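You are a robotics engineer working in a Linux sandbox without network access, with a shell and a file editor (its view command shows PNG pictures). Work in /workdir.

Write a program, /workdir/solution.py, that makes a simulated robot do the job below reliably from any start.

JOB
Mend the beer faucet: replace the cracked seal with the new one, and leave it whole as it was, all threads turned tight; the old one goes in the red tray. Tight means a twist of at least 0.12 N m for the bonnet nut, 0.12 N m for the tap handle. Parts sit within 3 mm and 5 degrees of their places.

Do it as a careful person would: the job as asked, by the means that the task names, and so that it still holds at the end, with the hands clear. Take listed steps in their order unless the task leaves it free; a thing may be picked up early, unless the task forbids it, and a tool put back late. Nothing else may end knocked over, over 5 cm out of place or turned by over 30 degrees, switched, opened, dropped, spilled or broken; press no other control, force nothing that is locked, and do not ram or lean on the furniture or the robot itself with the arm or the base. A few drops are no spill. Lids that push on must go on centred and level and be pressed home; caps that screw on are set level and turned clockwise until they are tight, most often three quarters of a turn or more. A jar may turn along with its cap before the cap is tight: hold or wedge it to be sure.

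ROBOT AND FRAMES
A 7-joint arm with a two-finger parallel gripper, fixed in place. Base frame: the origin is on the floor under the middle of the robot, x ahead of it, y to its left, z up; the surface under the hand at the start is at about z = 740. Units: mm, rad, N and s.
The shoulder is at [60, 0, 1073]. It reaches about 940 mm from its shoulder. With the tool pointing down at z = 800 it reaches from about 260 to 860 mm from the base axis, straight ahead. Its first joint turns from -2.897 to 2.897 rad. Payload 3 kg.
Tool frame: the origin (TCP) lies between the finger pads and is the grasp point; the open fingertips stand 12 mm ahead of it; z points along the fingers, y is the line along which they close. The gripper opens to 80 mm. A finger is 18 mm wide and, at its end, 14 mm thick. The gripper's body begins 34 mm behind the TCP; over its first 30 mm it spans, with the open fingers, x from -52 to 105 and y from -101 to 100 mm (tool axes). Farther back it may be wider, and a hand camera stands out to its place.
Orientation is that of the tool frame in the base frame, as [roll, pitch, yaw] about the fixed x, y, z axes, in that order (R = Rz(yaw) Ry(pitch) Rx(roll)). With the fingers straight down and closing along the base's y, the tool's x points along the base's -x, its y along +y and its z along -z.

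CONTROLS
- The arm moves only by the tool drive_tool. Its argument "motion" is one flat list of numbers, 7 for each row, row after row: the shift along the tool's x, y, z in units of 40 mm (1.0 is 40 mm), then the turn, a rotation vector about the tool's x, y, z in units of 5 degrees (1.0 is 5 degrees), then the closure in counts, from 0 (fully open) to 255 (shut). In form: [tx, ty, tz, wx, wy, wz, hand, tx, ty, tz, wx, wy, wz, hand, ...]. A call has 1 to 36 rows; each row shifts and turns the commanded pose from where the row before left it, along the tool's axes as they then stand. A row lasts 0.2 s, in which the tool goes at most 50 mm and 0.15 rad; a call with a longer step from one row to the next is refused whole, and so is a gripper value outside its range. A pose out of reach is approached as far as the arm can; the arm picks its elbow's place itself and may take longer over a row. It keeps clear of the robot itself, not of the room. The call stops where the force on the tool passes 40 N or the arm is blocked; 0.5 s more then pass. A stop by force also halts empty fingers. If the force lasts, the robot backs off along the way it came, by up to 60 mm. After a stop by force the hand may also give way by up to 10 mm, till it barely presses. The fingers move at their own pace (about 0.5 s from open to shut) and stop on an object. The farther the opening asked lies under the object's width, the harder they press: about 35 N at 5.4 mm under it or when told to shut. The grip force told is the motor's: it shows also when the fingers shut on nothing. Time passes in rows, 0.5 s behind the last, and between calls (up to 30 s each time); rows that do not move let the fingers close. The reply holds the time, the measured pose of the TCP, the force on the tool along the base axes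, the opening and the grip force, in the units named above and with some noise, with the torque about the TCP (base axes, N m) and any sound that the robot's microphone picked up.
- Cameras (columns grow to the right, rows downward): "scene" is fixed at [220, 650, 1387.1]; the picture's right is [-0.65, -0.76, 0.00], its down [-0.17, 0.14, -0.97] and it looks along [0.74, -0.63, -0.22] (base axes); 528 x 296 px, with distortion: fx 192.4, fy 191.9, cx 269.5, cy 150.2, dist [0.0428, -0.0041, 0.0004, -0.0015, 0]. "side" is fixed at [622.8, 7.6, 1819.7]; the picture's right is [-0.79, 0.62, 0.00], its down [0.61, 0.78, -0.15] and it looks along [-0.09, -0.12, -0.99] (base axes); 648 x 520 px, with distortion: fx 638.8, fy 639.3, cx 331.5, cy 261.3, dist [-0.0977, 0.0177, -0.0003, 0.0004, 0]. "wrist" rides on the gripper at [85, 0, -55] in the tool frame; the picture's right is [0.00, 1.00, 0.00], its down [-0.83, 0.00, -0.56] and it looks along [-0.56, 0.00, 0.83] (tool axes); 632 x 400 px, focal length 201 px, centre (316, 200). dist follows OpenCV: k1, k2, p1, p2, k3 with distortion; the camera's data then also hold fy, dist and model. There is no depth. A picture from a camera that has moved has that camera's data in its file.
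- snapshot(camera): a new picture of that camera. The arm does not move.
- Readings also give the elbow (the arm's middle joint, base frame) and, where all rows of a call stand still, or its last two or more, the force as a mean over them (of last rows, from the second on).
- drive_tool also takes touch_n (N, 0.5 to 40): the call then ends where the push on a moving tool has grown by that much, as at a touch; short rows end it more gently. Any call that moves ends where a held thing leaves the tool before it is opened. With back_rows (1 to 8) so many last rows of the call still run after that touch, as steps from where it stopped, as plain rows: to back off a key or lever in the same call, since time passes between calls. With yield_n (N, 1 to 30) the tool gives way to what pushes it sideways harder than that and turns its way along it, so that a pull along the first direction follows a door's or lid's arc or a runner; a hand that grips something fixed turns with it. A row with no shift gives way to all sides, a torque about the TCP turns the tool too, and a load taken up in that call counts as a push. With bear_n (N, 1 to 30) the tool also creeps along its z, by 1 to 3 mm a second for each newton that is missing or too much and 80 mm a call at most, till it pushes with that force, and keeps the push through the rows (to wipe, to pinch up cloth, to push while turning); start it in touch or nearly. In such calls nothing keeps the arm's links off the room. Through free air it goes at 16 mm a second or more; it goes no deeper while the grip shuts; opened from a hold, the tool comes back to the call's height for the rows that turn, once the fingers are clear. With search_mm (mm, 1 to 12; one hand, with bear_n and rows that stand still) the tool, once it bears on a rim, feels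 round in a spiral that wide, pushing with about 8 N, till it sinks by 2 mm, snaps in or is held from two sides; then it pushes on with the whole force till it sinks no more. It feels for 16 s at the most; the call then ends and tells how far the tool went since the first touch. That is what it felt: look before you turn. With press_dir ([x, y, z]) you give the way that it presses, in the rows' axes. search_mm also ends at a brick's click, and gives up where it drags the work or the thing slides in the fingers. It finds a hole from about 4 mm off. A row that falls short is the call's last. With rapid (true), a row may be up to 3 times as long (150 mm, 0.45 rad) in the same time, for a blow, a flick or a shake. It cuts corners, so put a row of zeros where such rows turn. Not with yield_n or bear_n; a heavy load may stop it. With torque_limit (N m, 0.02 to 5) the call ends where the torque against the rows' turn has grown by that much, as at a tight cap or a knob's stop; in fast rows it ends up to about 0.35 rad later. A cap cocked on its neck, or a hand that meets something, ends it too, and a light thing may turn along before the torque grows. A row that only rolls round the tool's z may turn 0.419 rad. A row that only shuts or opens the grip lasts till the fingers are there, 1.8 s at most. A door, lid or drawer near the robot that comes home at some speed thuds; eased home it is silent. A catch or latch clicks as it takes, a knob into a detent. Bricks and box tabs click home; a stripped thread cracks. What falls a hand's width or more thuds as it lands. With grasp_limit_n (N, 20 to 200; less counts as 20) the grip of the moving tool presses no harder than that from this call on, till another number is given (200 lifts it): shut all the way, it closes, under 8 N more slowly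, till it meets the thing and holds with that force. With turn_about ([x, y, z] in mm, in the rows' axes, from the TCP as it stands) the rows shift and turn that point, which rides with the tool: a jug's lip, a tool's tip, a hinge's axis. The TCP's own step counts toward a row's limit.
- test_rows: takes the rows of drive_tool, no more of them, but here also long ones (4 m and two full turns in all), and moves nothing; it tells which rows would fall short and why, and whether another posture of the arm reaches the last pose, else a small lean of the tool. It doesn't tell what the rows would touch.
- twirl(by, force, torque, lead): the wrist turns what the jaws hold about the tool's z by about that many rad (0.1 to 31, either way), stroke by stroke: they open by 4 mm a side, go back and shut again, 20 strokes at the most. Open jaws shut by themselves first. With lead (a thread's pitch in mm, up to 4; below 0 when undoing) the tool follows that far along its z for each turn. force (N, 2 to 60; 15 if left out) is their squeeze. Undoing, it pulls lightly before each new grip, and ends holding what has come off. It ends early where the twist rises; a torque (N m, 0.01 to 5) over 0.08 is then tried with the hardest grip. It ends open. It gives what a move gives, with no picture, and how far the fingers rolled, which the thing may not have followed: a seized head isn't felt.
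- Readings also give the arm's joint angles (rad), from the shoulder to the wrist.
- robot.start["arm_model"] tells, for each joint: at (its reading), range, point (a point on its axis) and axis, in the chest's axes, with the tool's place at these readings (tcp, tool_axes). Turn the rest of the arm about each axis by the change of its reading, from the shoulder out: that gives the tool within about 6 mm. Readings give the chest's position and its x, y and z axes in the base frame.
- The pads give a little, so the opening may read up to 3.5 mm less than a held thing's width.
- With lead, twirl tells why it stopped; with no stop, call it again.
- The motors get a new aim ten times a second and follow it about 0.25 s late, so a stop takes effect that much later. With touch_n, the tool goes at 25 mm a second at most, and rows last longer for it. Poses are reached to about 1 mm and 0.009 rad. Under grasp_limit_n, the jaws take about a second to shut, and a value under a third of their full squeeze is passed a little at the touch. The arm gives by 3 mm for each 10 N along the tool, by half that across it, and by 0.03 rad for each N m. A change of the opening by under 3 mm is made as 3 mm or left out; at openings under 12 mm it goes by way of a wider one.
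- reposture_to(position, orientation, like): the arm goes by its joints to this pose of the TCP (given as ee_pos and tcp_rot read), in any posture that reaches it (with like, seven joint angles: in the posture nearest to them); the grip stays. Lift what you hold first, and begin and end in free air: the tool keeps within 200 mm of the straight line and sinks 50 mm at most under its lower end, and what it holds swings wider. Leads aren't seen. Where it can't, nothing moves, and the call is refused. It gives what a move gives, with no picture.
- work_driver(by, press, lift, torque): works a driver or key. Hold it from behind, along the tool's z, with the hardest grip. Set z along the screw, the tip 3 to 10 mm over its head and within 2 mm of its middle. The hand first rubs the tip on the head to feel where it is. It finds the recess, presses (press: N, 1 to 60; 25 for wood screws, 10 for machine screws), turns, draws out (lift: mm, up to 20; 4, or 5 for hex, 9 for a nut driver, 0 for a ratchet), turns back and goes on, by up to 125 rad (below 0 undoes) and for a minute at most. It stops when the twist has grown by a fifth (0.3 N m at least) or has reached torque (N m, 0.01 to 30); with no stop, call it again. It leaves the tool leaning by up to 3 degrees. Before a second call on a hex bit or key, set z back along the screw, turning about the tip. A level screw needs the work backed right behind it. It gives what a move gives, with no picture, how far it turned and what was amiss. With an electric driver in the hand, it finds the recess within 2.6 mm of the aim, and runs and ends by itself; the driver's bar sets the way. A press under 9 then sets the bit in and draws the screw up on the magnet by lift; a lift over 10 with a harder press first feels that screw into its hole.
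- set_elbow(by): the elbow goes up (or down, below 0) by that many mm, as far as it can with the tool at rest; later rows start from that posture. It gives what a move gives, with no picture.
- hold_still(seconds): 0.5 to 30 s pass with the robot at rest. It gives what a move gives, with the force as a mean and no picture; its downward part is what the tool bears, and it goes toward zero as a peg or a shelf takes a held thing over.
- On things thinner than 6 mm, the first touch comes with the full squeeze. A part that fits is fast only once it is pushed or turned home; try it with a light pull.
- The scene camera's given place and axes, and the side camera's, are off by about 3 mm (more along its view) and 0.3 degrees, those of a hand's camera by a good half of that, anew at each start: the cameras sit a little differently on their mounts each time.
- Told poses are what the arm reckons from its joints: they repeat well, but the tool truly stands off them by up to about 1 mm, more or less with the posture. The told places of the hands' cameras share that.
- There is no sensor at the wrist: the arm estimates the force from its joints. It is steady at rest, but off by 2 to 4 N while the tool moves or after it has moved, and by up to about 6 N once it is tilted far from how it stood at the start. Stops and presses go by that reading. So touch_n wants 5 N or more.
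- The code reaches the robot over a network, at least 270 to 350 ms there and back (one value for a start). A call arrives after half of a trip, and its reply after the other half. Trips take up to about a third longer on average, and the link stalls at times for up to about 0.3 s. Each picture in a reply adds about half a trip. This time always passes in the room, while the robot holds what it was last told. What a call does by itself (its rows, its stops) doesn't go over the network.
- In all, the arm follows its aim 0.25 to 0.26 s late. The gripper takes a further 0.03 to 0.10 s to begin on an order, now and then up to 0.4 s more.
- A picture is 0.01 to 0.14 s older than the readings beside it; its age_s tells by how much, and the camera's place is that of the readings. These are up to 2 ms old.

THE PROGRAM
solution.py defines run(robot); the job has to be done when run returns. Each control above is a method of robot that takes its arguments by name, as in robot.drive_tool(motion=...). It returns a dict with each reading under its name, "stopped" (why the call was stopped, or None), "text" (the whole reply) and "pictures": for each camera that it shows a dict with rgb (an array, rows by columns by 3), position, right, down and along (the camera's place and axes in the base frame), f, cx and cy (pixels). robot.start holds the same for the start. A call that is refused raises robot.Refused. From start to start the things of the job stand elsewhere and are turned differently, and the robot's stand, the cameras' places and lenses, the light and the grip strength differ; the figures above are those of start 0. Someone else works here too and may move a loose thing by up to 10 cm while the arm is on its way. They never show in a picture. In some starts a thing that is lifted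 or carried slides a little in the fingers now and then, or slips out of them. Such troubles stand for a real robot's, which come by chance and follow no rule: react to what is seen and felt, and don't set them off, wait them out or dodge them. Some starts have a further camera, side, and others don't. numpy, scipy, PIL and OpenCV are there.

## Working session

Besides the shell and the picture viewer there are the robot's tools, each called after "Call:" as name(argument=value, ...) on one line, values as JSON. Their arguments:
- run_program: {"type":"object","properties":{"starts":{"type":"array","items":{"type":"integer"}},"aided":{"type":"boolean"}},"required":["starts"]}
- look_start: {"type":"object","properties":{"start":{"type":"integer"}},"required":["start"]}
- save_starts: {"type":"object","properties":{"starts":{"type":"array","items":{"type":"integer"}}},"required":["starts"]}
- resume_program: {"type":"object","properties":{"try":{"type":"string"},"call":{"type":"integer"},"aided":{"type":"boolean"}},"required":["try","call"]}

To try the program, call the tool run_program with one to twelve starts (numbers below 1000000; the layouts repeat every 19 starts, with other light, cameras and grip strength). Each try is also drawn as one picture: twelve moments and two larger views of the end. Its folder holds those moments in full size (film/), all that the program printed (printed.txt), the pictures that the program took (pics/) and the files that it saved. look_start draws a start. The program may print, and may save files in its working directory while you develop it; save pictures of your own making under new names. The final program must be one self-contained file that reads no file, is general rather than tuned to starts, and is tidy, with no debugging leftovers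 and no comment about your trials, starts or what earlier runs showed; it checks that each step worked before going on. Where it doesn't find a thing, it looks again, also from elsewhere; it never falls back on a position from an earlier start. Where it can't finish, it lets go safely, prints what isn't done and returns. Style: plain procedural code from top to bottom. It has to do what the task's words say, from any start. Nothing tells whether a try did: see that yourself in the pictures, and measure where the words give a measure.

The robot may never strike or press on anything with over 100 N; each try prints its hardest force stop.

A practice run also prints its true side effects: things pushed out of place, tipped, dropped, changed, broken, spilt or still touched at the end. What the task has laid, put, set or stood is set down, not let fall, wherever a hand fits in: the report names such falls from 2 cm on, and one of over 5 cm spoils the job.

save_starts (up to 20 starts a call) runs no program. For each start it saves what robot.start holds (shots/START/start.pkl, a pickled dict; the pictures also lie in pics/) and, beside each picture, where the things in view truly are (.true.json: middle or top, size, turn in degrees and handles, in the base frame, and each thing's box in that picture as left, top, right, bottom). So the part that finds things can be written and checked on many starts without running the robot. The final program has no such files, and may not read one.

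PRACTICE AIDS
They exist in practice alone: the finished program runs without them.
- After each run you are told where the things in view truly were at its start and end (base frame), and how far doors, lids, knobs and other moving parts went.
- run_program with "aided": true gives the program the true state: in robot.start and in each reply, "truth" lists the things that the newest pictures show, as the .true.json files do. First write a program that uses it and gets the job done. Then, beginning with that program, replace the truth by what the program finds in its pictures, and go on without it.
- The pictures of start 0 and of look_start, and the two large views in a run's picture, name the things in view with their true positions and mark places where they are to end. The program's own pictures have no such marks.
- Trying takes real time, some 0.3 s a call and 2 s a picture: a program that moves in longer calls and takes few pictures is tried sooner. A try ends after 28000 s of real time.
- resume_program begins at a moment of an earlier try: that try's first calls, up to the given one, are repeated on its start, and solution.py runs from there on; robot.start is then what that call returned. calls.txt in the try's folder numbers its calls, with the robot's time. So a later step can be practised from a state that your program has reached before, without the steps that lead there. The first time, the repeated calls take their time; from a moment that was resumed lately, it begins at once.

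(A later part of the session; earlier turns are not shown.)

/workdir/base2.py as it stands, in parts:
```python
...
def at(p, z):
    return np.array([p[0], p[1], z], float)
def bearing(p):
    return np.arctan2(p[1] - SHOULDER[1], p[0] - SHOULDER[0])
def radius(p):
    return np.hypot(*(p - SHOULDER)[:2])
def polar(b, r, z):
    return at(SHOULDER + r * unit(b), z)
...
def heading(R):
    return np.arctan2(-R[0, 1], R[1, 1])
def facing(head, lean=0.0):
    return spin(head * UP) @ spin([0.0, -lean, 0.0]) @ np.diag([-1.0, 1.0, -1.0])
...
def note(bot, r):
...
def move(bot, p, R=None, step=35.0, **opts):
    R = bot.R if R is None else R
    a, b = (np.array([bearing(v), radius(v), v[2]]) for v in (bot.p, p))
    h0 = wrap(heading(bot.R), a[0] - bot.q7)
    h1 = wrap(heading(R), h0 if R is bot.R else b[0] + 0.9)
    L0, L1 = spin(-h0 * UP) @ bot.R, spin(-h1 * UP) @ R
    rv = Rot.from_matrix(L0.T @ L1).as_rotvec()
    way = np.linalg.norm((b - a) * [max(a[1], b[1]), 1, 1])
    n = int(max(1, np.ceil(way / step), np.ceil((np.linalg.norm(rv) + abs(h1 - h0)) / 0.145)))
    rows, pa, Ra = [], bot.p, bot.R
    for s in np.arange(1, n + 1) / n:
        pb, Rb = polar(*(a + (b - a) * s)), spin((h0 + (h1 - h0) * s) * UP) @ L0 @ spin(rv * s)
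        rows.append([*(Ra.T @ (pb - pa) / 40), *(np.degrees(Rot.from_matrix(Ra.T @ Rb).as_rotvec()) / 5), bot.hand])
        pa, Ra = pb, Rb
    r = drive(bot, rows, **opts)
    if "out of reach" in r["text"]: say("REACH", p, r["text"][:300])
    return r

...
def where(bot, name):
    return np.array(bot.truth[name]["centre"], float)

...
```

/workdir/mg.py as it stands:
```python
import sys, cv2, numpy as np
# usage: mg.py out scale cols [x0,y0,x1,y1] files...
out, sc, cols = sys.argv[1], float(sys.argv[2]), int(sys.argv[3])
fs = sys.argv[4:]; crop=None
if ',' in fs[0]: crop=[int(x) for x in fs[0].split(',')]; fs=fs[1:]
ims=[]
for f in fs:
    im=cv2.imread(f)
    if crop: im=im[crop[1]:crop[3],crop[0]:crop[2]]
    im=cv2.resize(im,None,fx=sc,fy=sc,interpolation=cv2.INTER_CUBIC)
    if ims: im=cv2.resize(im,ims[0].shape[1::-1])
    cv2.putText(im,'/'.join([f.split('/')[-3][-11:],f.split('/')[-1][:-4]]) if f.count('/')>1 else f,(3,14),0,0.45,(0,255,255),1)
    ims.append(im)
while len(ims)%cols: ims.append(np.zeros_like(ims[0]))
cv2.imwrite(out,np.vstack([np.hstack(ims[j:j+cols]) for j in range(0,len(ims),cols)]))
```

Call:
run_program(starts=[3,112,2,105], aided=true)

```text
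start 3: the program ran to its end; ended at 14 s after 11 calls; force stops 0; side effects: none; picture: runs/017_start3/film.png
truly, at the start (base frame, mm): new seal middle [48.0, 604.0, 744.0], turned -143.0 degrees; bonnet nut middle [173.0, 612.0, 857.0], turned -45.0 degrees; tap handle middle [173.0, 612.0, 923.0], turned -45.0 degrees; faucet scrap top [304.0, 424.0, 744.0], turned -45.0 degrees
truly, at the end (base frame, mm): new seal middle [48.0, 604.0, 744.0], turned -143.0 degrees; bonnet nut middle [173.0, 612.0, 857.0], turned -45.0 degrees; tap handle middle [173.0, 612.0, 923.0], turned -45.0 degrees; faucet scrap top [304.0, 424.0, 744.0], turned -45.0 degrees
start [-194.3  361.4 1153.8] [1.244, -0.55, 0.778, 2.227, 0.386, 1.344, 1.852] [-32.1, -89.9, 1373.0]
turned [-228.   408.8 1190.4] [0.408, -0.84, 1.243, 1.745, 0.675, 1.859, -0.581] [-171.2, -15.1, 1304.1]
REACH [ -26.66066968  583.60082962 1130.        ] t: 7.3
ee_pos: [-159.5, 489.3, 1165.2]
tcp_rot: [-3.14, -0.241, -1.145]
ft_force: [-0.4, 0.1, -1.2]
torque: [-0.08, 0.06, -0.1]
grip_width: 80.1
gripper_force: 0.0
joint angles: [-0.014, -1.073, 1.26, 1.606, 0.887, 2.016, -0.679]
elbow: [-205.1, 82.0, 1245.9]
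out of reach, approached as far as the a
survey [-159.5  489.3 1165.2] [-0.014, -1.073, 1.26, 1.606, 0.887, 2.016, -0.679] [-205.1, 82.0, 1245.9]
REACH [ 167.12711717  580.19288238 1130.        ] t: 8.8
ee_pos: [-159.8, 488.9, 1165.3]
tcp_rot: [-3.138, -0.241, -1.145]
ft_force: [-0.9, 0.3, -1.2]
torque: [-0.08, 0.04, -0.1]
grip_width: 80.1
gripper_force: 0.0
joint angles: [-0.012, -1.073, 1.26, 1.607, 0.887, 2.014, -0.677]
elbow: [-205.1, 82.0, 1245.9]
out of reach, approached as far as the 
survey [-159.8  488.9 1165.3] [-0.012, -1.073, 1.26, 1.607, 0.887, 2.014, -0.677] [-205.1, 82.0, 1245.9]
REACH [ 349.35424764  514.17323868 1130.        ] t: 10.3
ee_pos: [-159.8, 489.0, 1165.3]
tcp_rot: [-3.138, -0.241, -1.145]
ft_force: [-0.6, 0.0, -1.1]
torque: [-0.07, 0.06, -0.11]
grip_width: 80.1
gripper_force: 0.0
joint angles: [-0.012, -1.073, 1.26, 1.607, 0.887, 2.014, -0.677]
elbow: [-205.1, 82.0, 1245.9]
out of reach, approached as far as th
survey [-159.8  489.  1165.3] [-0.012, -1.073, 1.26, 1.607, 0.887, 2.014, -0.677] [-205.1, 82.0, 1245.9]
elbow [-159.8  488.9 1165.3] [-0.012, -1.073, 1.26, 1.607, 0.887, 2.014, -0.677] [-205.1, 82.0, 1245.9]
REACH [ 173.  612. 1030.] t: 12.9
ee_pos: [-159.8, 489.0, 1165.3]
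tcp_rot: [-3.138, -0.241, -1.145]
ft_force: [-0.8, 0.1, -1.0]
torque: [-0.07, 0.05, -0.1]
grip_width: 80.1
gripper_force: 0.0
joint angles: [-0.012, -1.073, 1.26, 1.607, 0.887, 2.014, -0.677]
elbow: [-205.1, 82.0, 1245.9]
out of reach, approached as far as the
above [-159.8  489.  1165.3] [-0.012, -1.073, 1.26, 1.607, 0.887, 2.014, -0.677] [-205.1, 82.0, 1245.9]

start 112: the program ran to its end; ended at 14 s after 11 calls; force stops 0; side effects: none; picture: runs/017_start112/film.png
truly, at the start (base frame, mm): new seal middle [38.0, 649.0, 750.0], turned 151.0 degrees; bonnet nut middle [279.0, 647.0, 857.0], turned -45.0 degrees; tap handle middle [279.0, 647.0, 923.0], turned -45.0 degrees; faucet scrap top [410.0, 460.0, 744.0], turned -45.0 degrees
truly, at the end (base frame, mm): new seal middle [38.0, 649.0, 750.0], turned 151.0 degrees; bonnet nut middle [279.0, 647.0, 857.0], turned -45.0 degrees; tap handle middle [279.0, 647.0, 923.0], turned -45.0 degrees; faucet scrap top [410.0, 460.0, 744.0], turned -45.0 degrees
start [-150.5  382.2 1250. ] [0.764, -0.761, 0.871, 1.969, 0.562, 1.698, 1.555] [-112.9, -79.0, 1338.7]
turned [-181.   437.8 1190. ] [0.208, -1.021, 1.173, 1.728, 0.815, 1.974, -0.686] [-203.0, 22.1, 1266.0]
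REACH [  57.86429372  589.99613453 1130.        ] t: 7.2
ee_pos: [-129.9, 487.7, 1173.8]
tcp_rot: [3.14, -0.23, -1.195]
ft_force: [-0.8, 0.2, -1.4]
torque: [0.06, 0.03, 0.14]
grip_width: 79.9
gripper_force: 0.0
joint angles: [-0.068, -1.157, 1.173, 1.635, 0.942, 2.082, -0.738]
elbow: [-210.8, 95.0, 1229.2]
out of reach, approached as far as the arm
survey [-129.9  487.7 1173.8] [-0.068, -1.157, 1.173, 1.635, 0.942, 2.082, -0.738] [-210.8, 95.0, 1229.2]
REACH [ 249.1636656   558.85338651 1130.        ] t: 8.8
ee_pos: [-129.1, 488.7, 1173.9]
tcp_rot: [3.14, -0.23, -1.203]
ft_force: [-0.8, 0.4, -1.5]
torque: [0.02, -0.15, 0.17]
grip_width: 79.9
gripper_force: 0.0
joint angles: [-0.07, -1.155, 1.175, 1.634, 0.944, 2.082, -0.731]
elbow: [-210.2, 94.9, 1230.2]
out of reach, approached as far as the arm
survey [-129.1  488.7 1173.9] [-0.07, -1.155, 1.175, 1.634, 0.944, 2.082, -0.731] [-210.2, 94.9, 1230.2]
REACH [ 420.04938131  467.4018004  1130.        ] t: 10.5
ee_pos: [-129.1, 488.7, 1173.9]
tcp_rot: [3.14, -0.23, -1.203]
ft_force: [-0.9, 0.4, -1.4]
torque: [0.02, -0.15, 0.17]
grip_width: 79.9
gripper_force: 0.0
joint angles: [-0.07, -1.155, 1.175, 1.634, 0.944, 2.082, -0.731]
elbow: [-210.2, 94.9, 1230.2]
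out of reach, approached as far as the ar
survey [-129.1  488.7 1173.9] [-0.07, -1.155, 1.175, 1.634, 0.944, 2.082, -0.731] [-210.2, 94.9, 1230.2]
elbow [-129.1  488.7 1173.9] [-0.07, -1.155, 1.175, 1.634, 0.944, 2.082, -0.731] [-210.2, 94.9, 1230.2]
REACH [ 279.  647. 1030.] t: 13.4
ee_pos: [-129.1, 488.7, 1173.9]
tcp_rot: [3.14, -0.23, -1.203]
ft_force: [-0.9, 0.3, -1.4]
torque: [0.02, -0.16, 0.18]
grip_width: 79.9
gripper_force: 0.0
joint angles: [-0.07, -1.155, 1.175, 1.634, 0.944, 2.082, -0.731]
elbow: [-210.2, 94.9, 1230.2]
out of reach, approached as far as the ar
above [-129.1  488.7 1173.9] [-0.07, -1.155, 1.175, 1.634, 0.944, 2.082, -0.731] [-210.2, 94.9, 1230.2]

start 2: the program ran to its end; ended at 16 s after 11 calls; force stops 0; side effects: none; picture: runs/017_start2/film.png
truly, at the start (base frame, mm): new seal middle [164.0, 462.0, 744.0], turned -121.0 degrees; bonnet nut middle [244.0, 612.0, 857.0], turned -45.0 degrees; tap handle middle [244.0, 612.0, 923.0], turned -45.0 degrees; faucet scrap top [375.0, 424.0, 744.0], turned -45.0 degrees
truly, at the end (base frame, mm): new seal middle [164.0, 462.0, 744.0], turned -121.0 degrees; bonnet nut middle [244.0, 612.0, 857.0], turned -45.0 degrees; tap handle middle [244.0, 612.0, 923.0], turned -45.0 degrees; faucet scrap top [375.0, 424.0, 744.0], turned -45.0 degrees; beer faucet middle [262.0, 594.0, 819.0], turned -45.0 degrees; faucet leaflet middle [364.0, 762.0, 873.0], turned -43.0 degrees; bar mat middle [81.0, 732.0, 743.0], turned -45.0 degrees; red tray middle [375.0, 424.0, 752.0], turned -45.0 degrees; table football ball middle [477.0, 373.0, 761.0], turned -142.0 degrees; odds dish middle [477.0, 373.0, 749.0], turned -52.0 degrees
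start [ -78.4  471.3 1158.8] [1.36, -0.246, 0.452, 2.086, 0.112, 1.279, 1.766] [23.9, 3.1, 1397.9]
turned [ -80.7  479.5 1190.4] [1.456, -0.07, 0.386, 1.803, 0.021, 1.602, -0.024] [34.9, 56.9, 1394.0]
survey [  38.   589.3 1129.4] [1.407, 0.319, 0.241, 1.459, -0.056, 1.677, 0.045] [68.8, 176.1, 1348.0]
survey [ 230.5  565.  1131.2] [1.182, 0.304, 0.117, 1.468, -0.033, 1.665, 0.023] [116.9, 163.8, 1350.1]
survey [ 402.9  479.3 1129.3] [0.958, 0.309, -0.012, 1.464, 0.005, 1.672, -0.009] [160.9, 141.9, 1349.1]
elbow [ 402.9  479.4 1129.4] [0.96, 0.309, -0.012, 1.464, 0.003, 1.674, -0.007] [160.9, 141.9, 1349.1]
above [ 245.7  614.1 1030. ] [1.196, 0.318, 0.093, 1.752, -0.04, 1.073, 0.031] [118.0, 167.0, 1348.0]

start 105: the program ran to its end; ended at 16 s after 11 calls; force stops 0; side effects: none; picture: runs/017_start105/film.png
truly, at the start (base frame, mm): new seal middle [-9.0, 809.0, 750.0], turned -24.0 degrees; bonnet nut middle [173.0, 682.0, 857.0], turned -45.0 degrees; tap handle middle [173.0, 682.0, 923.0], turned -45.0 degrees; faucet scrap top [304.0, 495.0, 744.0], turned -45.0 degrees
truly, at the end (base frame, mm): new seal middle [-9.0, 809.0, 750.0], turned -24.0 degrees; bonnet nut middle [173.0, 682.0, 857.0], turned -45.0 degrees; tap handle middle [173.0, 682.0, 923.0], turned -45.0 degrees; faucet scrap top [304.0, 495.0, 744.0], turned -45.0 degrees; beer faucet middle [191.0, 665.0, 819.0], turned -45.0 degrees; faucet leaflet middle [281.0, 839.0, 873.0], turned -44.0 degrees; red tray middle [304.0, 495.0, 752.0], turned -45.0 degrees; bar mat middle [-30.0, 797.0, 743.0], turned -61.0 degrees; table football ball middle [459.0, 560.0, 761.0], turned -119.0 degrees; odds dish middle [459.0, 560.0, 749.0], turned -29.0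 degrees
start [ -64.7  434.5 1204.7] [1.326, -0.384, 0.436, 2.087, 0.161, 1.407, 1.707] [14.1, -39.1, 1393.9]
turned [ -77.9  480.9 1189.7] [1.583, -0.066, 0.255, 1.805, 0.017, 1.599, -0.016] [37.9, 57.9, 1394.2]
survey [ -36.8  581.2 1131.1] [1.606, 0.312, 0.157, 1.457, -0.044, 1.681, 0.03] [41.1, 174.0, 1348.9]
survey [ 156.   582.2 1129.3] [1.37, 0.304, 0.042, 1.471, -0.005, 1.662, 0.009] [91.0, 170.0, 1349.9]
survey [ 340.   519.9 1130.6] [1.196, 0.311, -0.143, 1.461, 0.037, 1.67, -0.028] [135.1, 158.1, 1348.9]
elbow [ 340.3  519.4 1130.5] [1.196, 0.309, -0.143, 1.464, 0.033, 1.669, -0.03] [135.0, 157.0, 1349.1]
above [ 173.1  681.8 1029.2] [1.377, 0.48, 0.037, 1.504, -0.019, 1.161, 0.014] [99.0, 215.8, 1314.8]
```

```bash
cd /workdir; cat base2.py > solution.py; cat >> solution.py <<'E'
def run(robot):
    bot = SimpleNamespace(robot=robot, hand=0.0, n=0, truth={t["name"]: t for t in robot.start["truth"]}, holding=None, inhand=None)
    note(bot, robot.start)
    def pj(t): print(t, bot.p, bot.last["joint angles"], bot.last["elbow"])
    pj("start")
    for _ in range(2):
        note(bot, robot.set_elbow(by=100)); pj("elbow")
    b = np.clip(bearing(bot.p), -1.3, 1.3)
    try:
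        note(bot, robot.reposture_to(position=polar(b, 500, 1190).tolist(), orientation=Rot.from_matrix(facing(b, -0.2)).as_euler("xyz").tolist(), like=[b, 0, 0, 1.8, 0, 1.6, 0]))
        pj("reposture")
    except robot.Refused as e:
        print("refused", e)
        move(bot, polar(b, 500, 1190), facing(0)); pj("shifted")
        move(bot, polar(b, 500, 1190), facing(b, -0.2)); pj("turned")
    axis = at(where(bot, "bonnet nut"), 0)
    b = bearing(axis)
    for s in (0.45, 0, -0.33):
        move(bot, polar(b + s, 590, 1130), facing(b + s, -0.3)); pj("survey")
E
sed -i 's/r\["text"\]\[:300\]/r.get("out of reach, approached as far as the arm can")/' solution.py base2.py
```

```text
(no output)
```

Call:
run_program(starts=[3,112], aided=true)

```text
start 3: the program ran to its end; ended at 11 s after 8 calls; force stops 0; side effects: none; picture: runs/018_start3/film.png
truly, at the start (base frame, mm): new seal middle [48.0, 604.0, 744.0], turned -143.0 degrees; bonnet nut middle [173.0, 612.0, 857.0], turned -45.0 degrees; tap handle middle [173.0, 612.0, 923.0], turned -45.0 degrees; faucet scrap top [304.0, 424.0, 744.0], turned -45.0 degrees
truly, at the end (base frame, mm): new seal middle [48.0, 604.0, 744.0], turned -143.0 degrees; bonnet nut middle [173.0, 612.0, 857.0], turned -45.0 degrees; tap handle middle [173.0, 612.0, 923.0], turned -45.0 degrees; faucet scrap top [304.0, 424.0, 744.0], turned -45.0 degrees
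start [-194.3  361.4 1153.8] [1.244, -0.55, 0.778, 2.227, 0.386, 1.344, 1.852] [-32.1, -89.9, 1373.0]
elbow [-194.3  361.4 1153.8] [1.244, -0.55, 0.778, 2.227, 0.386, 1.344, 1.852] [-32.1, -89.9, 1373.0]
elbow [-194.3  361.4 1153.8] [1.244, -0.55, 0.778, 2.227, 0.386, 1.344, 1.852] [-32.1, -89.9, 1373.0]
refused it found no way there; nothing moved
REACH [ 193.74941431  481.77909271 1190.        ] row 6 (row 6: the arm would meet the robot's body; short by 32.0 mm and 0.0 rad)
shifted [ -65.2  447.2 1167.6] [-0.012, -1.433, 0.937, 2.028, 1.126, 2.056, 0.946] [-246.1, 70.1, 1164.9]
REACH [ 193.74941431  481.77909271 1190.        ] row 1 (row 1: the arm would meet the robot's body; short by 23.0 mm and 0.122 rad)
turned [ -65.5  447.1 1167.7] [-0.01, -1.435, 0.937, 2.028, 1.126, 2.054, 0.946] [-246.0, 69.9, 1164.0]
REACH [ -95.90160473  569.02960348 1130.        ] row 6 (row 6: the arm would meet the robot's body; short by 9.0 mm and 0.122 rad)
survey [ -75.2  485.8 1155.7] [-0.113, -1.37, 1.018, 1.904, 1.206, 2.093, 0.405] [-231.0, 103.8, 1178.0]
REACH [ 167.12711717  580.19288238 1130.        ] row 1 (row 1: the arm would meet the robot's body; short by 26.0 mm and 0.087 rad)
survey [ -73.8  486.7 1155.6] [-0.115, -1.368, 1.019, 1.904, 1.206, 2.093, 0.405] [-230.9, 105.1, 1178.8]
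REACH [ 349.35424764  514.17323868 1130.        ] row 1 (row 1: the arm would meet the robot's body; short by 29.0 mm and 0.035 rad)
survey [ -73.8  486.7 1155.6] [-0.115, -1.37, 1.019, 1.904, 1.206, 2.093, 0.405] [-230.9, 105.1, 1178.8]

start 112: the program ran to its end; ended at 10 s after 8 calls; force stops 0; side effects: none; picture: runs/018_start112/film.png
truly, at the start (base frame, mm): new seal middle [38.0, 649.0, 750.0], turned 151.0 degrees; bonnet nut middle [279.0, 647.0, 857.0], turned -45.0 degrees; tap handle middle [279.0, 647.0, 923.0], turned -45.0 degrees; faucet scrap top [410.0, 460.0, 744.0], turned -45.0 degrees
truly, at the end (base frame, mm): new seal middle [38.0, 649.0, 750.0], turned 151.0 degrees; bonnet nut middle [279.0, 647.0, 857.0], turned -45.0 degrees; tap handle middle [279.0, 647.0, 923.0], turned -45.0 degrees; faucet scrap top [410.0, 460.0, 744.0], turned -45.0 degrees
start [-150.5  382.2 1250. ] [0.764, -0.761, 0.871, 1.969, 0.562, 1.698, 1.555] [-112.9, -79.0, 1338.7]
elbow [-150.5  382.2 1250. ] [0.764, -0.761, 0.871, 1.969, 0.562, 1.698, 1.555] [-112.9, -79.0, 1338.7]
elbow [-150.5  382.2 1250. ] [0.764, -0.761, 0.871, 1.969, 0.562, 1.698, 1.555] [-112.9, -79.0, 1338.7]
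refused it found no way there; nothing moved
REACH [ 193.74941431  481.77909271 1190.        ] row 4 (row 4: the arm would meet the robot's body; short by 29.0 mm and 0.0 rad)
shifted [ -76.4  431.2 1234.6] [-0.11, -1.428, 0.792, 1.88, 1.114, 2.236, 0.93] [-236.0, 92.1, 1174.9]
REACH [ 193.74941431  481.77909271 1190.        ] row 1 (row 1: the arm would meet the robot's body; short by 25.0 mm and 0.122 rad)
turned [ -76.5  431.2 1234.6] [-0.11, -1.428, 0.794, 1.88, 1.114, 2.236, 0.93] [-236.0, 92.2, 1176.0]
REACH [ -12.75008719  585.49758737 1130.        ] row 1 (row 1: the arm would meet the robot's body; short by 14.0 mm and 0.122 rad)
survey [ -76.5  431.2 1234.6] [-0.11, -1.428, 0.794, 1.88, 1.114, 2.236, 0.93] [-236.0, 92.2, 1176.0]
REACH [ 249.1636656   558.85338651 1130.        ] row 1 (row 1: the arm would meet the robot's body; short by 28.0 mm and 0.105 rad)
survey [ -76.5  431.2 1234.6] [-0.11, -1.428, 0.794, 1.88, 1.114, 2.236, 0.93] [-236.0, 92.2, 1176.0]
REACH [ 420.04938131  467.4018004  1130.        ] row 1 (row 1: the arm would meet the robot's body; short by 28.0 mm and 0.052 rad)
survey [ -76.5  431.2 1234.6] [-0.11, -1.428, 0.794, 1.88, 1.114, 2.236, 0.93] [-236.0, 92.2, 1176.0]
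```

```bash
cd /workdir; python3 - <<'E'
import pickle,glob,numpy as np
for i in list(range(19))+list(range(100,119)):
    s=pickle.load(open(f'shots/{i}/start.pkl','rb')); print(i,i%19,s['ee_pos'], {k:np.round(v['position']).tolist() for k,v in s['pictures'].items() if k!='wrist'})
E
python3 mg.py v/a.png 1 3 shots/3/pics/000_side.png shots/112/pics/000_side.png shots/117/pics/000_side.png shots/3/pics/000_scene.png shots/112/pics/000_scene.png shots/117/pics/000_scene.png
```

```text
0 0 [488.5, 51.0, 1246.5] {'scene': [220.0, 650.0, 1387.0], 'side': [623.0, 8.0, 1820.0]}
1 1 [355.7, 233.8, 1169.6] {'scene': [220.0, -500.0, 1547.0], 'side': [37.0, 292.0, 1848.0]}
2 2 [-78.4, 471.3, 1158.8] {'scene': [400.0, -500.0, 1387.0], 'side': [31.0, 292.0, 1818.0]}
3 3 [-194.3, 361.4, 1153.8] {'scene': [400.0, -500.0, 1547.0], 'side': [-11.0, 317.0, 1852.0]}
4 4 [109.6, 378.3, 1234.1] {'scene': [220.0, -500.0, 1547.0], 'side': [8.0, 419.0, 1796.0]}
5 5 [255.1, 457.3, 1225.9] {'scene': [400.0, 650.0, 1547.0], 'side': [429.0, 436.0, 1836.0]}
6 6 [90.3, 431.2, 1155.8] {'scene': [400.0, -650.0, 1387.0], 'side': [9.0, 504.0, 1826.0]}
7 7 [148.3, 519.9, 1225.2] {'scene': [400.0, -650.0, 1387.0], 'side': [124.0, 703.0, 1794.0]}
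8 8 [400.8, 90.2, 1159.1] {'scene': [50.0, 500.0, 1387.0], 'side': [504.0, 308.0, 1838.0]}
9 9 [410.6, 279.8, 1167.7] {'scene': [220.0, -500.0, 1547.0], 'side': [28.0, 542.0, 1781.0]}
10 10 [66.2, 485.1, 1166.3] {'scene': [400.0, -650.0, 1547.0], 'side': [-176.0, 799.0, 2106.0]}
11 11 [407.5, 92.1, 1205.8] {'scene': [50.0, 650.0, 1387.0], 'side': [191.0, 327.0, 1809.0]}
12 12 [402.5, 252.7, 1220.5] {'scene': [50.0, 500.0, 1547.0], 'side': [509.0, 359.0, 1822.0]}
13 13 [378.1, 389.7, 1225.2] {'scene': [220.0, 500.0, 1387.0], 'side': [10.0, 955.0, 1151.0]}
14 14 [390.1, 315.2, 1233.6] {'scene': [50.0, 500.0, 1547.0], 'side': [77.0, 447.0, 1821.0]}
15 15 [371.3, 319.0, 1179.7] {'scene': [50.0, 650.0, 1547.0], 'side': [191.0, 542.0, 1803.0]}
16 16 [424.1, 279.4, 1232.0] {'scene': [50.0, 650.0, 1387.0], 'side': [493.0, 581.0, 1805.0]}
17 17 [175.9, 403.5, 1139.2] {'scene': [400.0, -500.0, 1547.0], 'side': [110.0, 294.0, 1821.0]}
18 18 [355.7, 205.5, 1145.1] {'scene': [50.0, -500.0, 1547.0], 'side': [496.0, 491.0, 1809.0]}
100 5 [329.1, 334.8, 1168.8] {'scene': [50.0, 650.0, 1387.0], 'side': [343.0, 330.0, 1843.0]}
101 6 [-84.4, 415.1, 1223.1] {'scene': [50.0, 500.0, 1547.0], 'side': [204.0, 278.0, 1843.0]}
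102 7 [169.2, 487.7, 1219.9] {'scene': [400.0, -650.0, 1547.0], 'side': [273.0, 654.0, 1803.0]}
103 8 [443.0, 176.1, 1188.2] {'scene': [50.0, 650.0, 1547.0], 'side': [129.0, 398.0, 1800.0]}
104 9 [334.9, 327.2, 1228.6] {'scene': [50.0, -650.0, 1547.0], 'side': [105.0, 452.0, 1797.0]}
105 10 [-64.7, 434.5, 1204.7] {'scene': [400.0, -500.0, 1387.0], 'side': [29.0, 639.0, 1813.0]}
106 11 [370.9, 282.3, 1163.1] {'scene': [50.0, 650.0, 1387.0], 'side': [500.0, 389.0, 1815.0]}
107 12 [274.5, 255.5, 1184.9] {'scene': [50.0, 500.0, 1547.0], 'side': [469.0, 181.0, 1833.0]}
108 13 [396.5, 114.7, 1163.3] {'scene': [220.0, 650.0, 1387.0], 'side': [252.0, 473.0, 1802.0]}
109 14 [297.0, 402.0, 1171.5] {'scene': [220.0, -650.0, 1547.0], 'side': [3.0, 525.0, 1796.0]}
110 15 [437.0, 130.7, 1187.0] {'scene': [220.0, 650.0, 1547.0], 'side': [76.0, 383.0, 1796.0]}
111 16 [328.1, 295.6, 1237.9] {'scene': [50.0, -500.0, 1547.0], 'side': [276.0, 411.0, 1798.0]}
112 17 [-150.5, 382.2, 1250.0] {'scene': [50.0, 500.0, 1547.0], 'side': [105.0, 298.0, 1854.0]}
113 18 [371.6, 48.1, 1140.4] {'scene': [50.0, -500.0, 1387.0], 'side': [109.0, 282.0, 1791.0]}
114 0 [552.4, -0.0, 1190.3] {'scene': [50.0, -650.0, 1387.0], 'side': [608.0, 35.0, 1818.0]}
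115 1 [127.8, 534.8, 1228.0] {'scene': [400.0, -650.0, 1387.0], 'side': [151.0, 105.0, 1781.0]}
116 2 [121.8, 451.9, 1177.7] {'scene': [400.0, -650.0, 1547.0], 'side': [177.0, 204.0, 1807.0]}
117 3 [477.2, 254.3, 1170.7] {'scene': [220.0, -500.0, 1387.0], 'side': [0.0, 212.0, 1858.0]}
118 4 [-24.9, 447.5, 1146.6] {'scene': [400.0, -650.0, 1387.0], 'side': [261.0, 172.0, 1761.0]}
```

View /workdir/v/a.png

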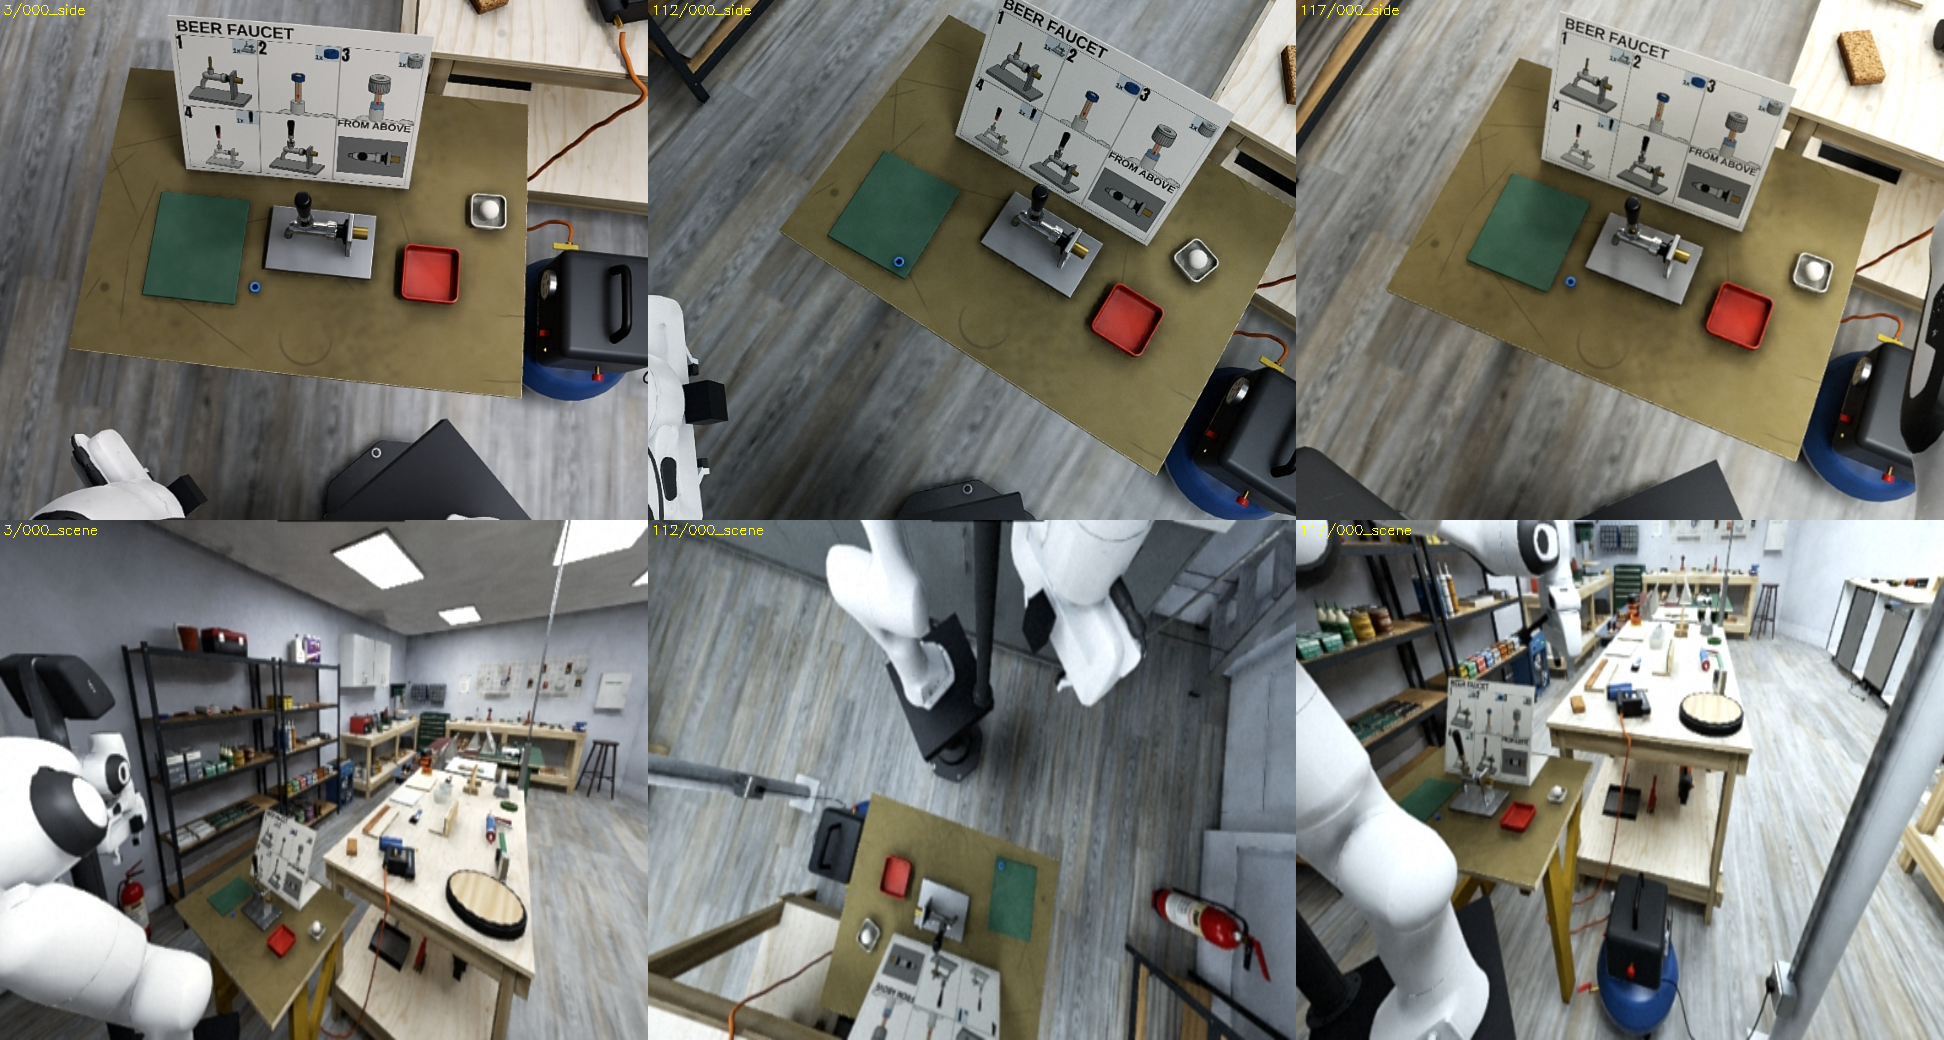

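View /workdir/runs/018_start3/film.png

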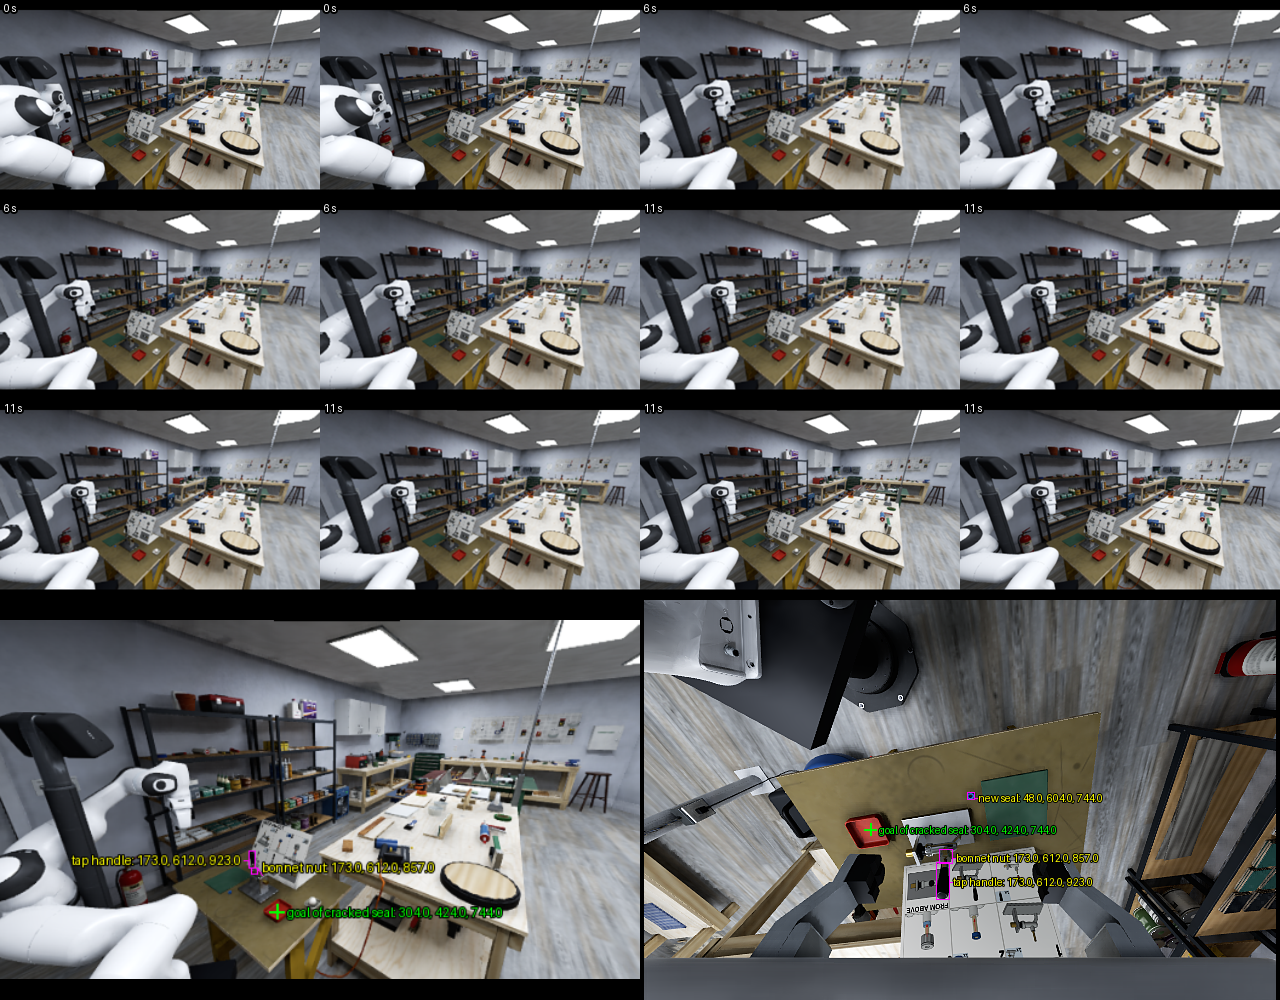

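```bash
cd /workdir; fs=""; for i in 0 1 2 3 4 5 6 7 8 9 10 11 12 13 14 15 16 17 18 100 101 102 103 104 105 109 112 115; do fs="$fs shots/$i/pics/000_scene.png"; done; python3 mg.py v/a.png 0.85 4 $fs; python3 - <<'E'
import pickle,glob,numpy as np
for i in (3,112,101,14,12):
    s=pickle.load(open(f'shots/{i}/start.pkl','rb')); print({k:v for k,v in s['pictures']['scene'].items() if k!='rgb'})
E
```

```text
{'position': array([ 400., -500., 1547.]), 'right': array([ 0.9891, -0.147 ,  0.    ]), 'down': array([-0.0425, -0.2862, -0.9572]), 'along': array([ 0.1407,  0.9468, -0.2894]), 'f': 191.4, 'cx': 269.5, 'cy': 150.2, 'fy': 190.9, 'dist': array([ 0.0428, -0.0041,  0.0004, -0.0015,  0.    ]), 'model': 'radial', 'age_s': 0.021}
{'position': array([  50. ,  500. , 1547.1]), 'right': array([-0.8605,  0.5095,  0.    ]), 'down': array([ 0.5049,  0.8527, -0.1344]), 'along': array([-0.0685, -0.1156, -0.9909]), 'f': 155.9, 'cx': 269.5, 'cy': 150.2, 'fy': 155.5, 'dist': array([ 0.0428, -0.0041,  0.0004, -0.0015,  0.    ]), 'model': 'radial', 'age_s': 0.061}
{'position': array([  50. ,  500. , 1547.1]), 'right': array([-0.7065, -0.7068, -0.0352]), 'down': array([-0.7069,  0.7072, -0.0131]), 'along': array([ 0.0341,  0.0156, -0.9993]), 'f': 204.6, 'cx': 269.5, 'cy': 150.2, 'fy': 204.1, 'dist': array([ 0.0428, -0.0041,  0.0004, -0.0015,  0.    ]), 'model': 'radial', 'age_s': 0.049}
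{'position': array([  50. ,  500. , 1547.1]), 'right': array([-0.7352, -0.6778,  0.    ]), 'down': array([-0.5572,  0.6043, -0.5695]), 'along': array([ 0.386 , -0.4187, -0.822 ]), 'f': 182.9, 'cx': 269.5, 'cy': 150.2, 'fy': 182.4, 'dist': array([ 0.0428, -0.0041,  0.0004, -0.0015,  0.    ]), 'model': 'radial', 'age_s': 0.125}
{'position': array([  50. ,  500. , 1547.1]), 'right': array([-0.9654, -0.2609,  0.    ]), 'down': array([-0.2067,  0.7648, -0.6103]), 'along': array([ 0.1592, -0.5891, -0.7922]), 'f': 232.4, 'cx': 269.5, 'cy': 150.2, 'fy': 231.8, 'dist': array([ 0.0428, -0.0041,  0.0004, -0.0015,  0.    ]), 'model': 'radial', 'age_s': 0.024}
```

View /workdir/v/a.png

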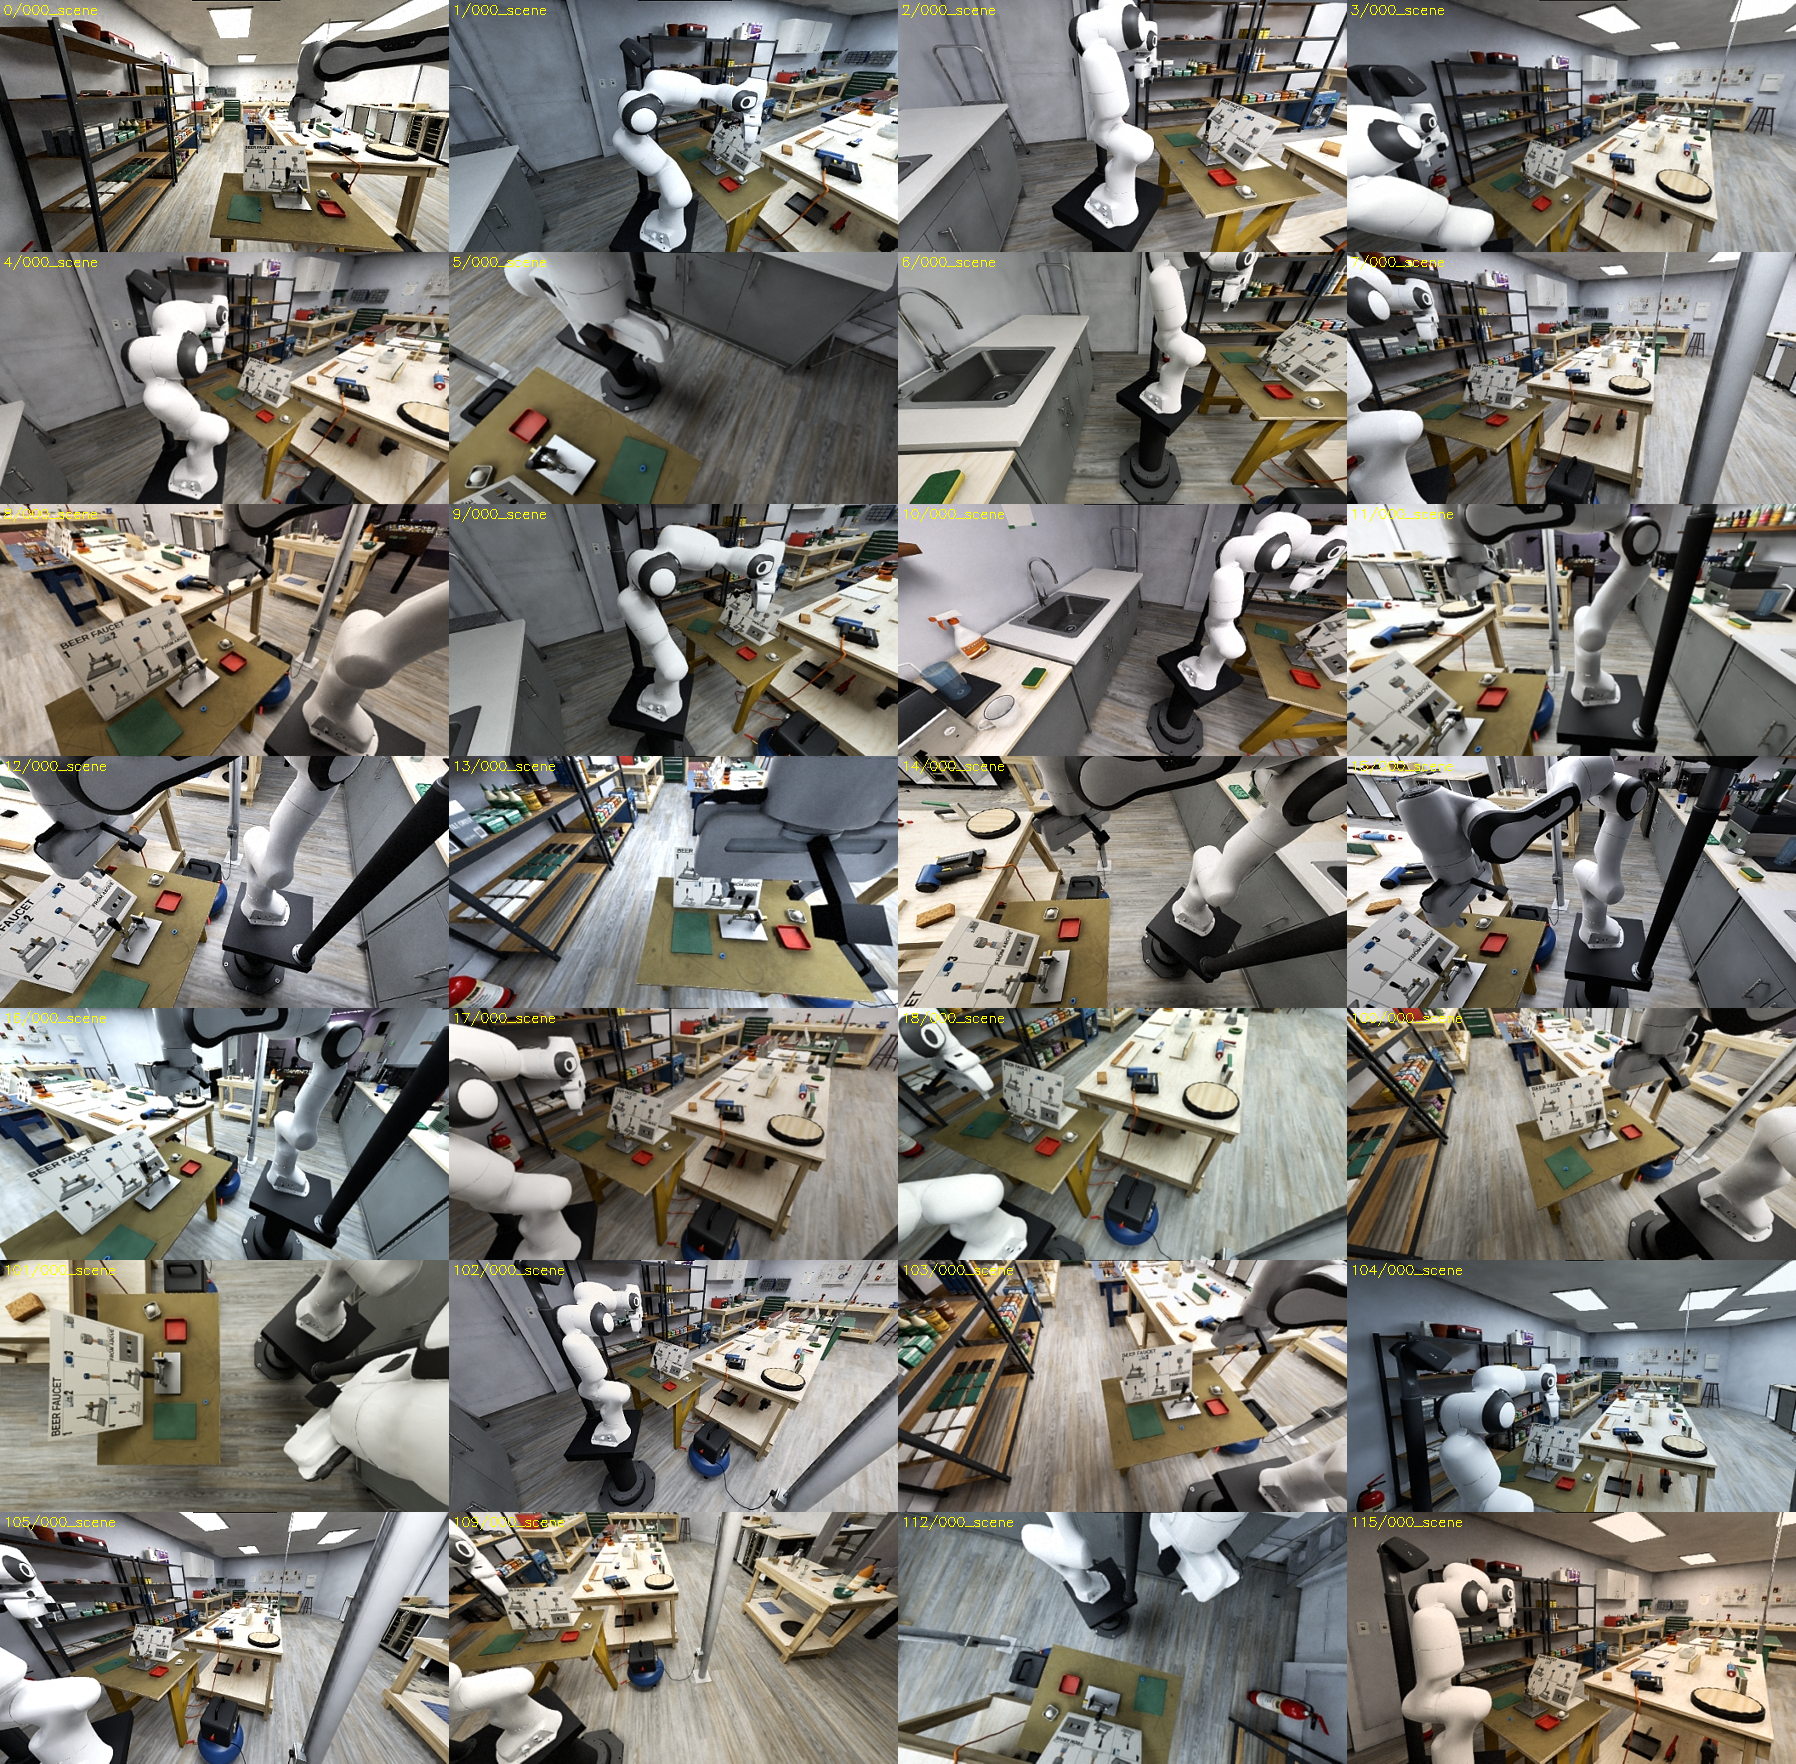

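```bash
cd /workdir; python3 - <<'E'
import pickle,numpy as np,cv2
def ray(i,u,v):
    c=pickle.load(open(f'shots/{i}/start.pkl','rb'))['pictures']['scene']
    x,y=cv2.undistortPoints(np.array([[[u,v]]],float),np.array([[c['f'],0,c['cx']],[0,c['fy'],c['cy']],[0,0,1]]),c['dist'])[0,0]
    d=x*c['right']+y*c['down']+c['along']; return c['position'],d/np.linalg.norm(d)
for i,u,v in [(11,346,263),(15,354,265),(12,353,234),(16,382,254),(112,272,110)]:
    p,d=ray(i,u,v); print(i,np.round(p+d*(750-p[2])/d[2]))
for i,u,v in [(1,218,59),(4,173,39),(104,92,114),(115,66,48),(3,45,98),(1,212,42),(104,72,92)]:
    p,d=ray(i,u,v); print(i,np.round(p+d*(190-p[1])/d[1]))
E
```

```text
11 [-149.  182.  750.]
15 [-177.  211.  750.]
12 [-154.  178.  750.]
16 [-152.  171.  750.]
112 [-127.  227.  750.]
1 [-143.  190. 1555.]
4 [-127.  190. 1556.]
104 [-118.  190. 1543.]
115 [-128.  190. 1559.]
3 [-153.  190. 1524.]
1 [-158.  190. 1606.]
104 [-156.  190. 1602.]
```

```bash
cd /workdir; cat base2.py > solution.py; cat >> solution.py <<'E'
def path_rows(bot, pts):
    rows, pa, Ra = [], bot.p, bot.R
    cur = np.array([bearing(bot.p), radius(bot.p), bot.p[2], heading(bot.R), 0.0])
    for tgt, n in pts:
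        for s in np.arange(1, n + 1) / n:
            v = cur + (np.array(tgt) - cur) * s
            pb, Rb = polar(*v[:3]), facing(v[3], v[4])
            rows.append([*(Ra.T @ (pb - pa) / 40), *(np.degrees(Rot.from_matrix(Ra.T @ Rb).as_rotvec()) / 5), 0])
            pa, Ra = pb, Rb
        cur = np.array(tgt)
    return [float(x) for r in rows for x in r]
def run(robot):
    bot = SimpleNamespace(robot=robot, hand=0.0, n=0, truth={t["name"]: t for t in robot.start["truth"]}, holding=None, inhand=None)
    note(bot, robot.start)
    first = True
    for b1 in (2.6, 2.95):
        for r2, z, lean in [(120,1250,0),(200,1250,0),(120,1350,0),(200,1350,0),(120,1450,0),(200,1450,0),(300,1750,1.57),(250,1850,2.2),(150,1950,2.9)]:
            pts = [((b1, 450, 1200, b1, 0), 6), ((b1, r2, z, b1, lean), 8), ((1.2, r2, z, 1.2, lean), 8), ((1.2, 480, 1190, 1.2, 0), 8)]
            try:
                r = robot.test_rows(motion=path_rows(bot, pts))
                print(b1, r2, z, lean, r["text"][:150 if not first else 900].replace("\n", " | "), list(r) if first else "")
            except robot.Refused as e:
                print(b1, r2, z, lean, "refused", e)
            first = False
E
```

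```text
(no output)
```

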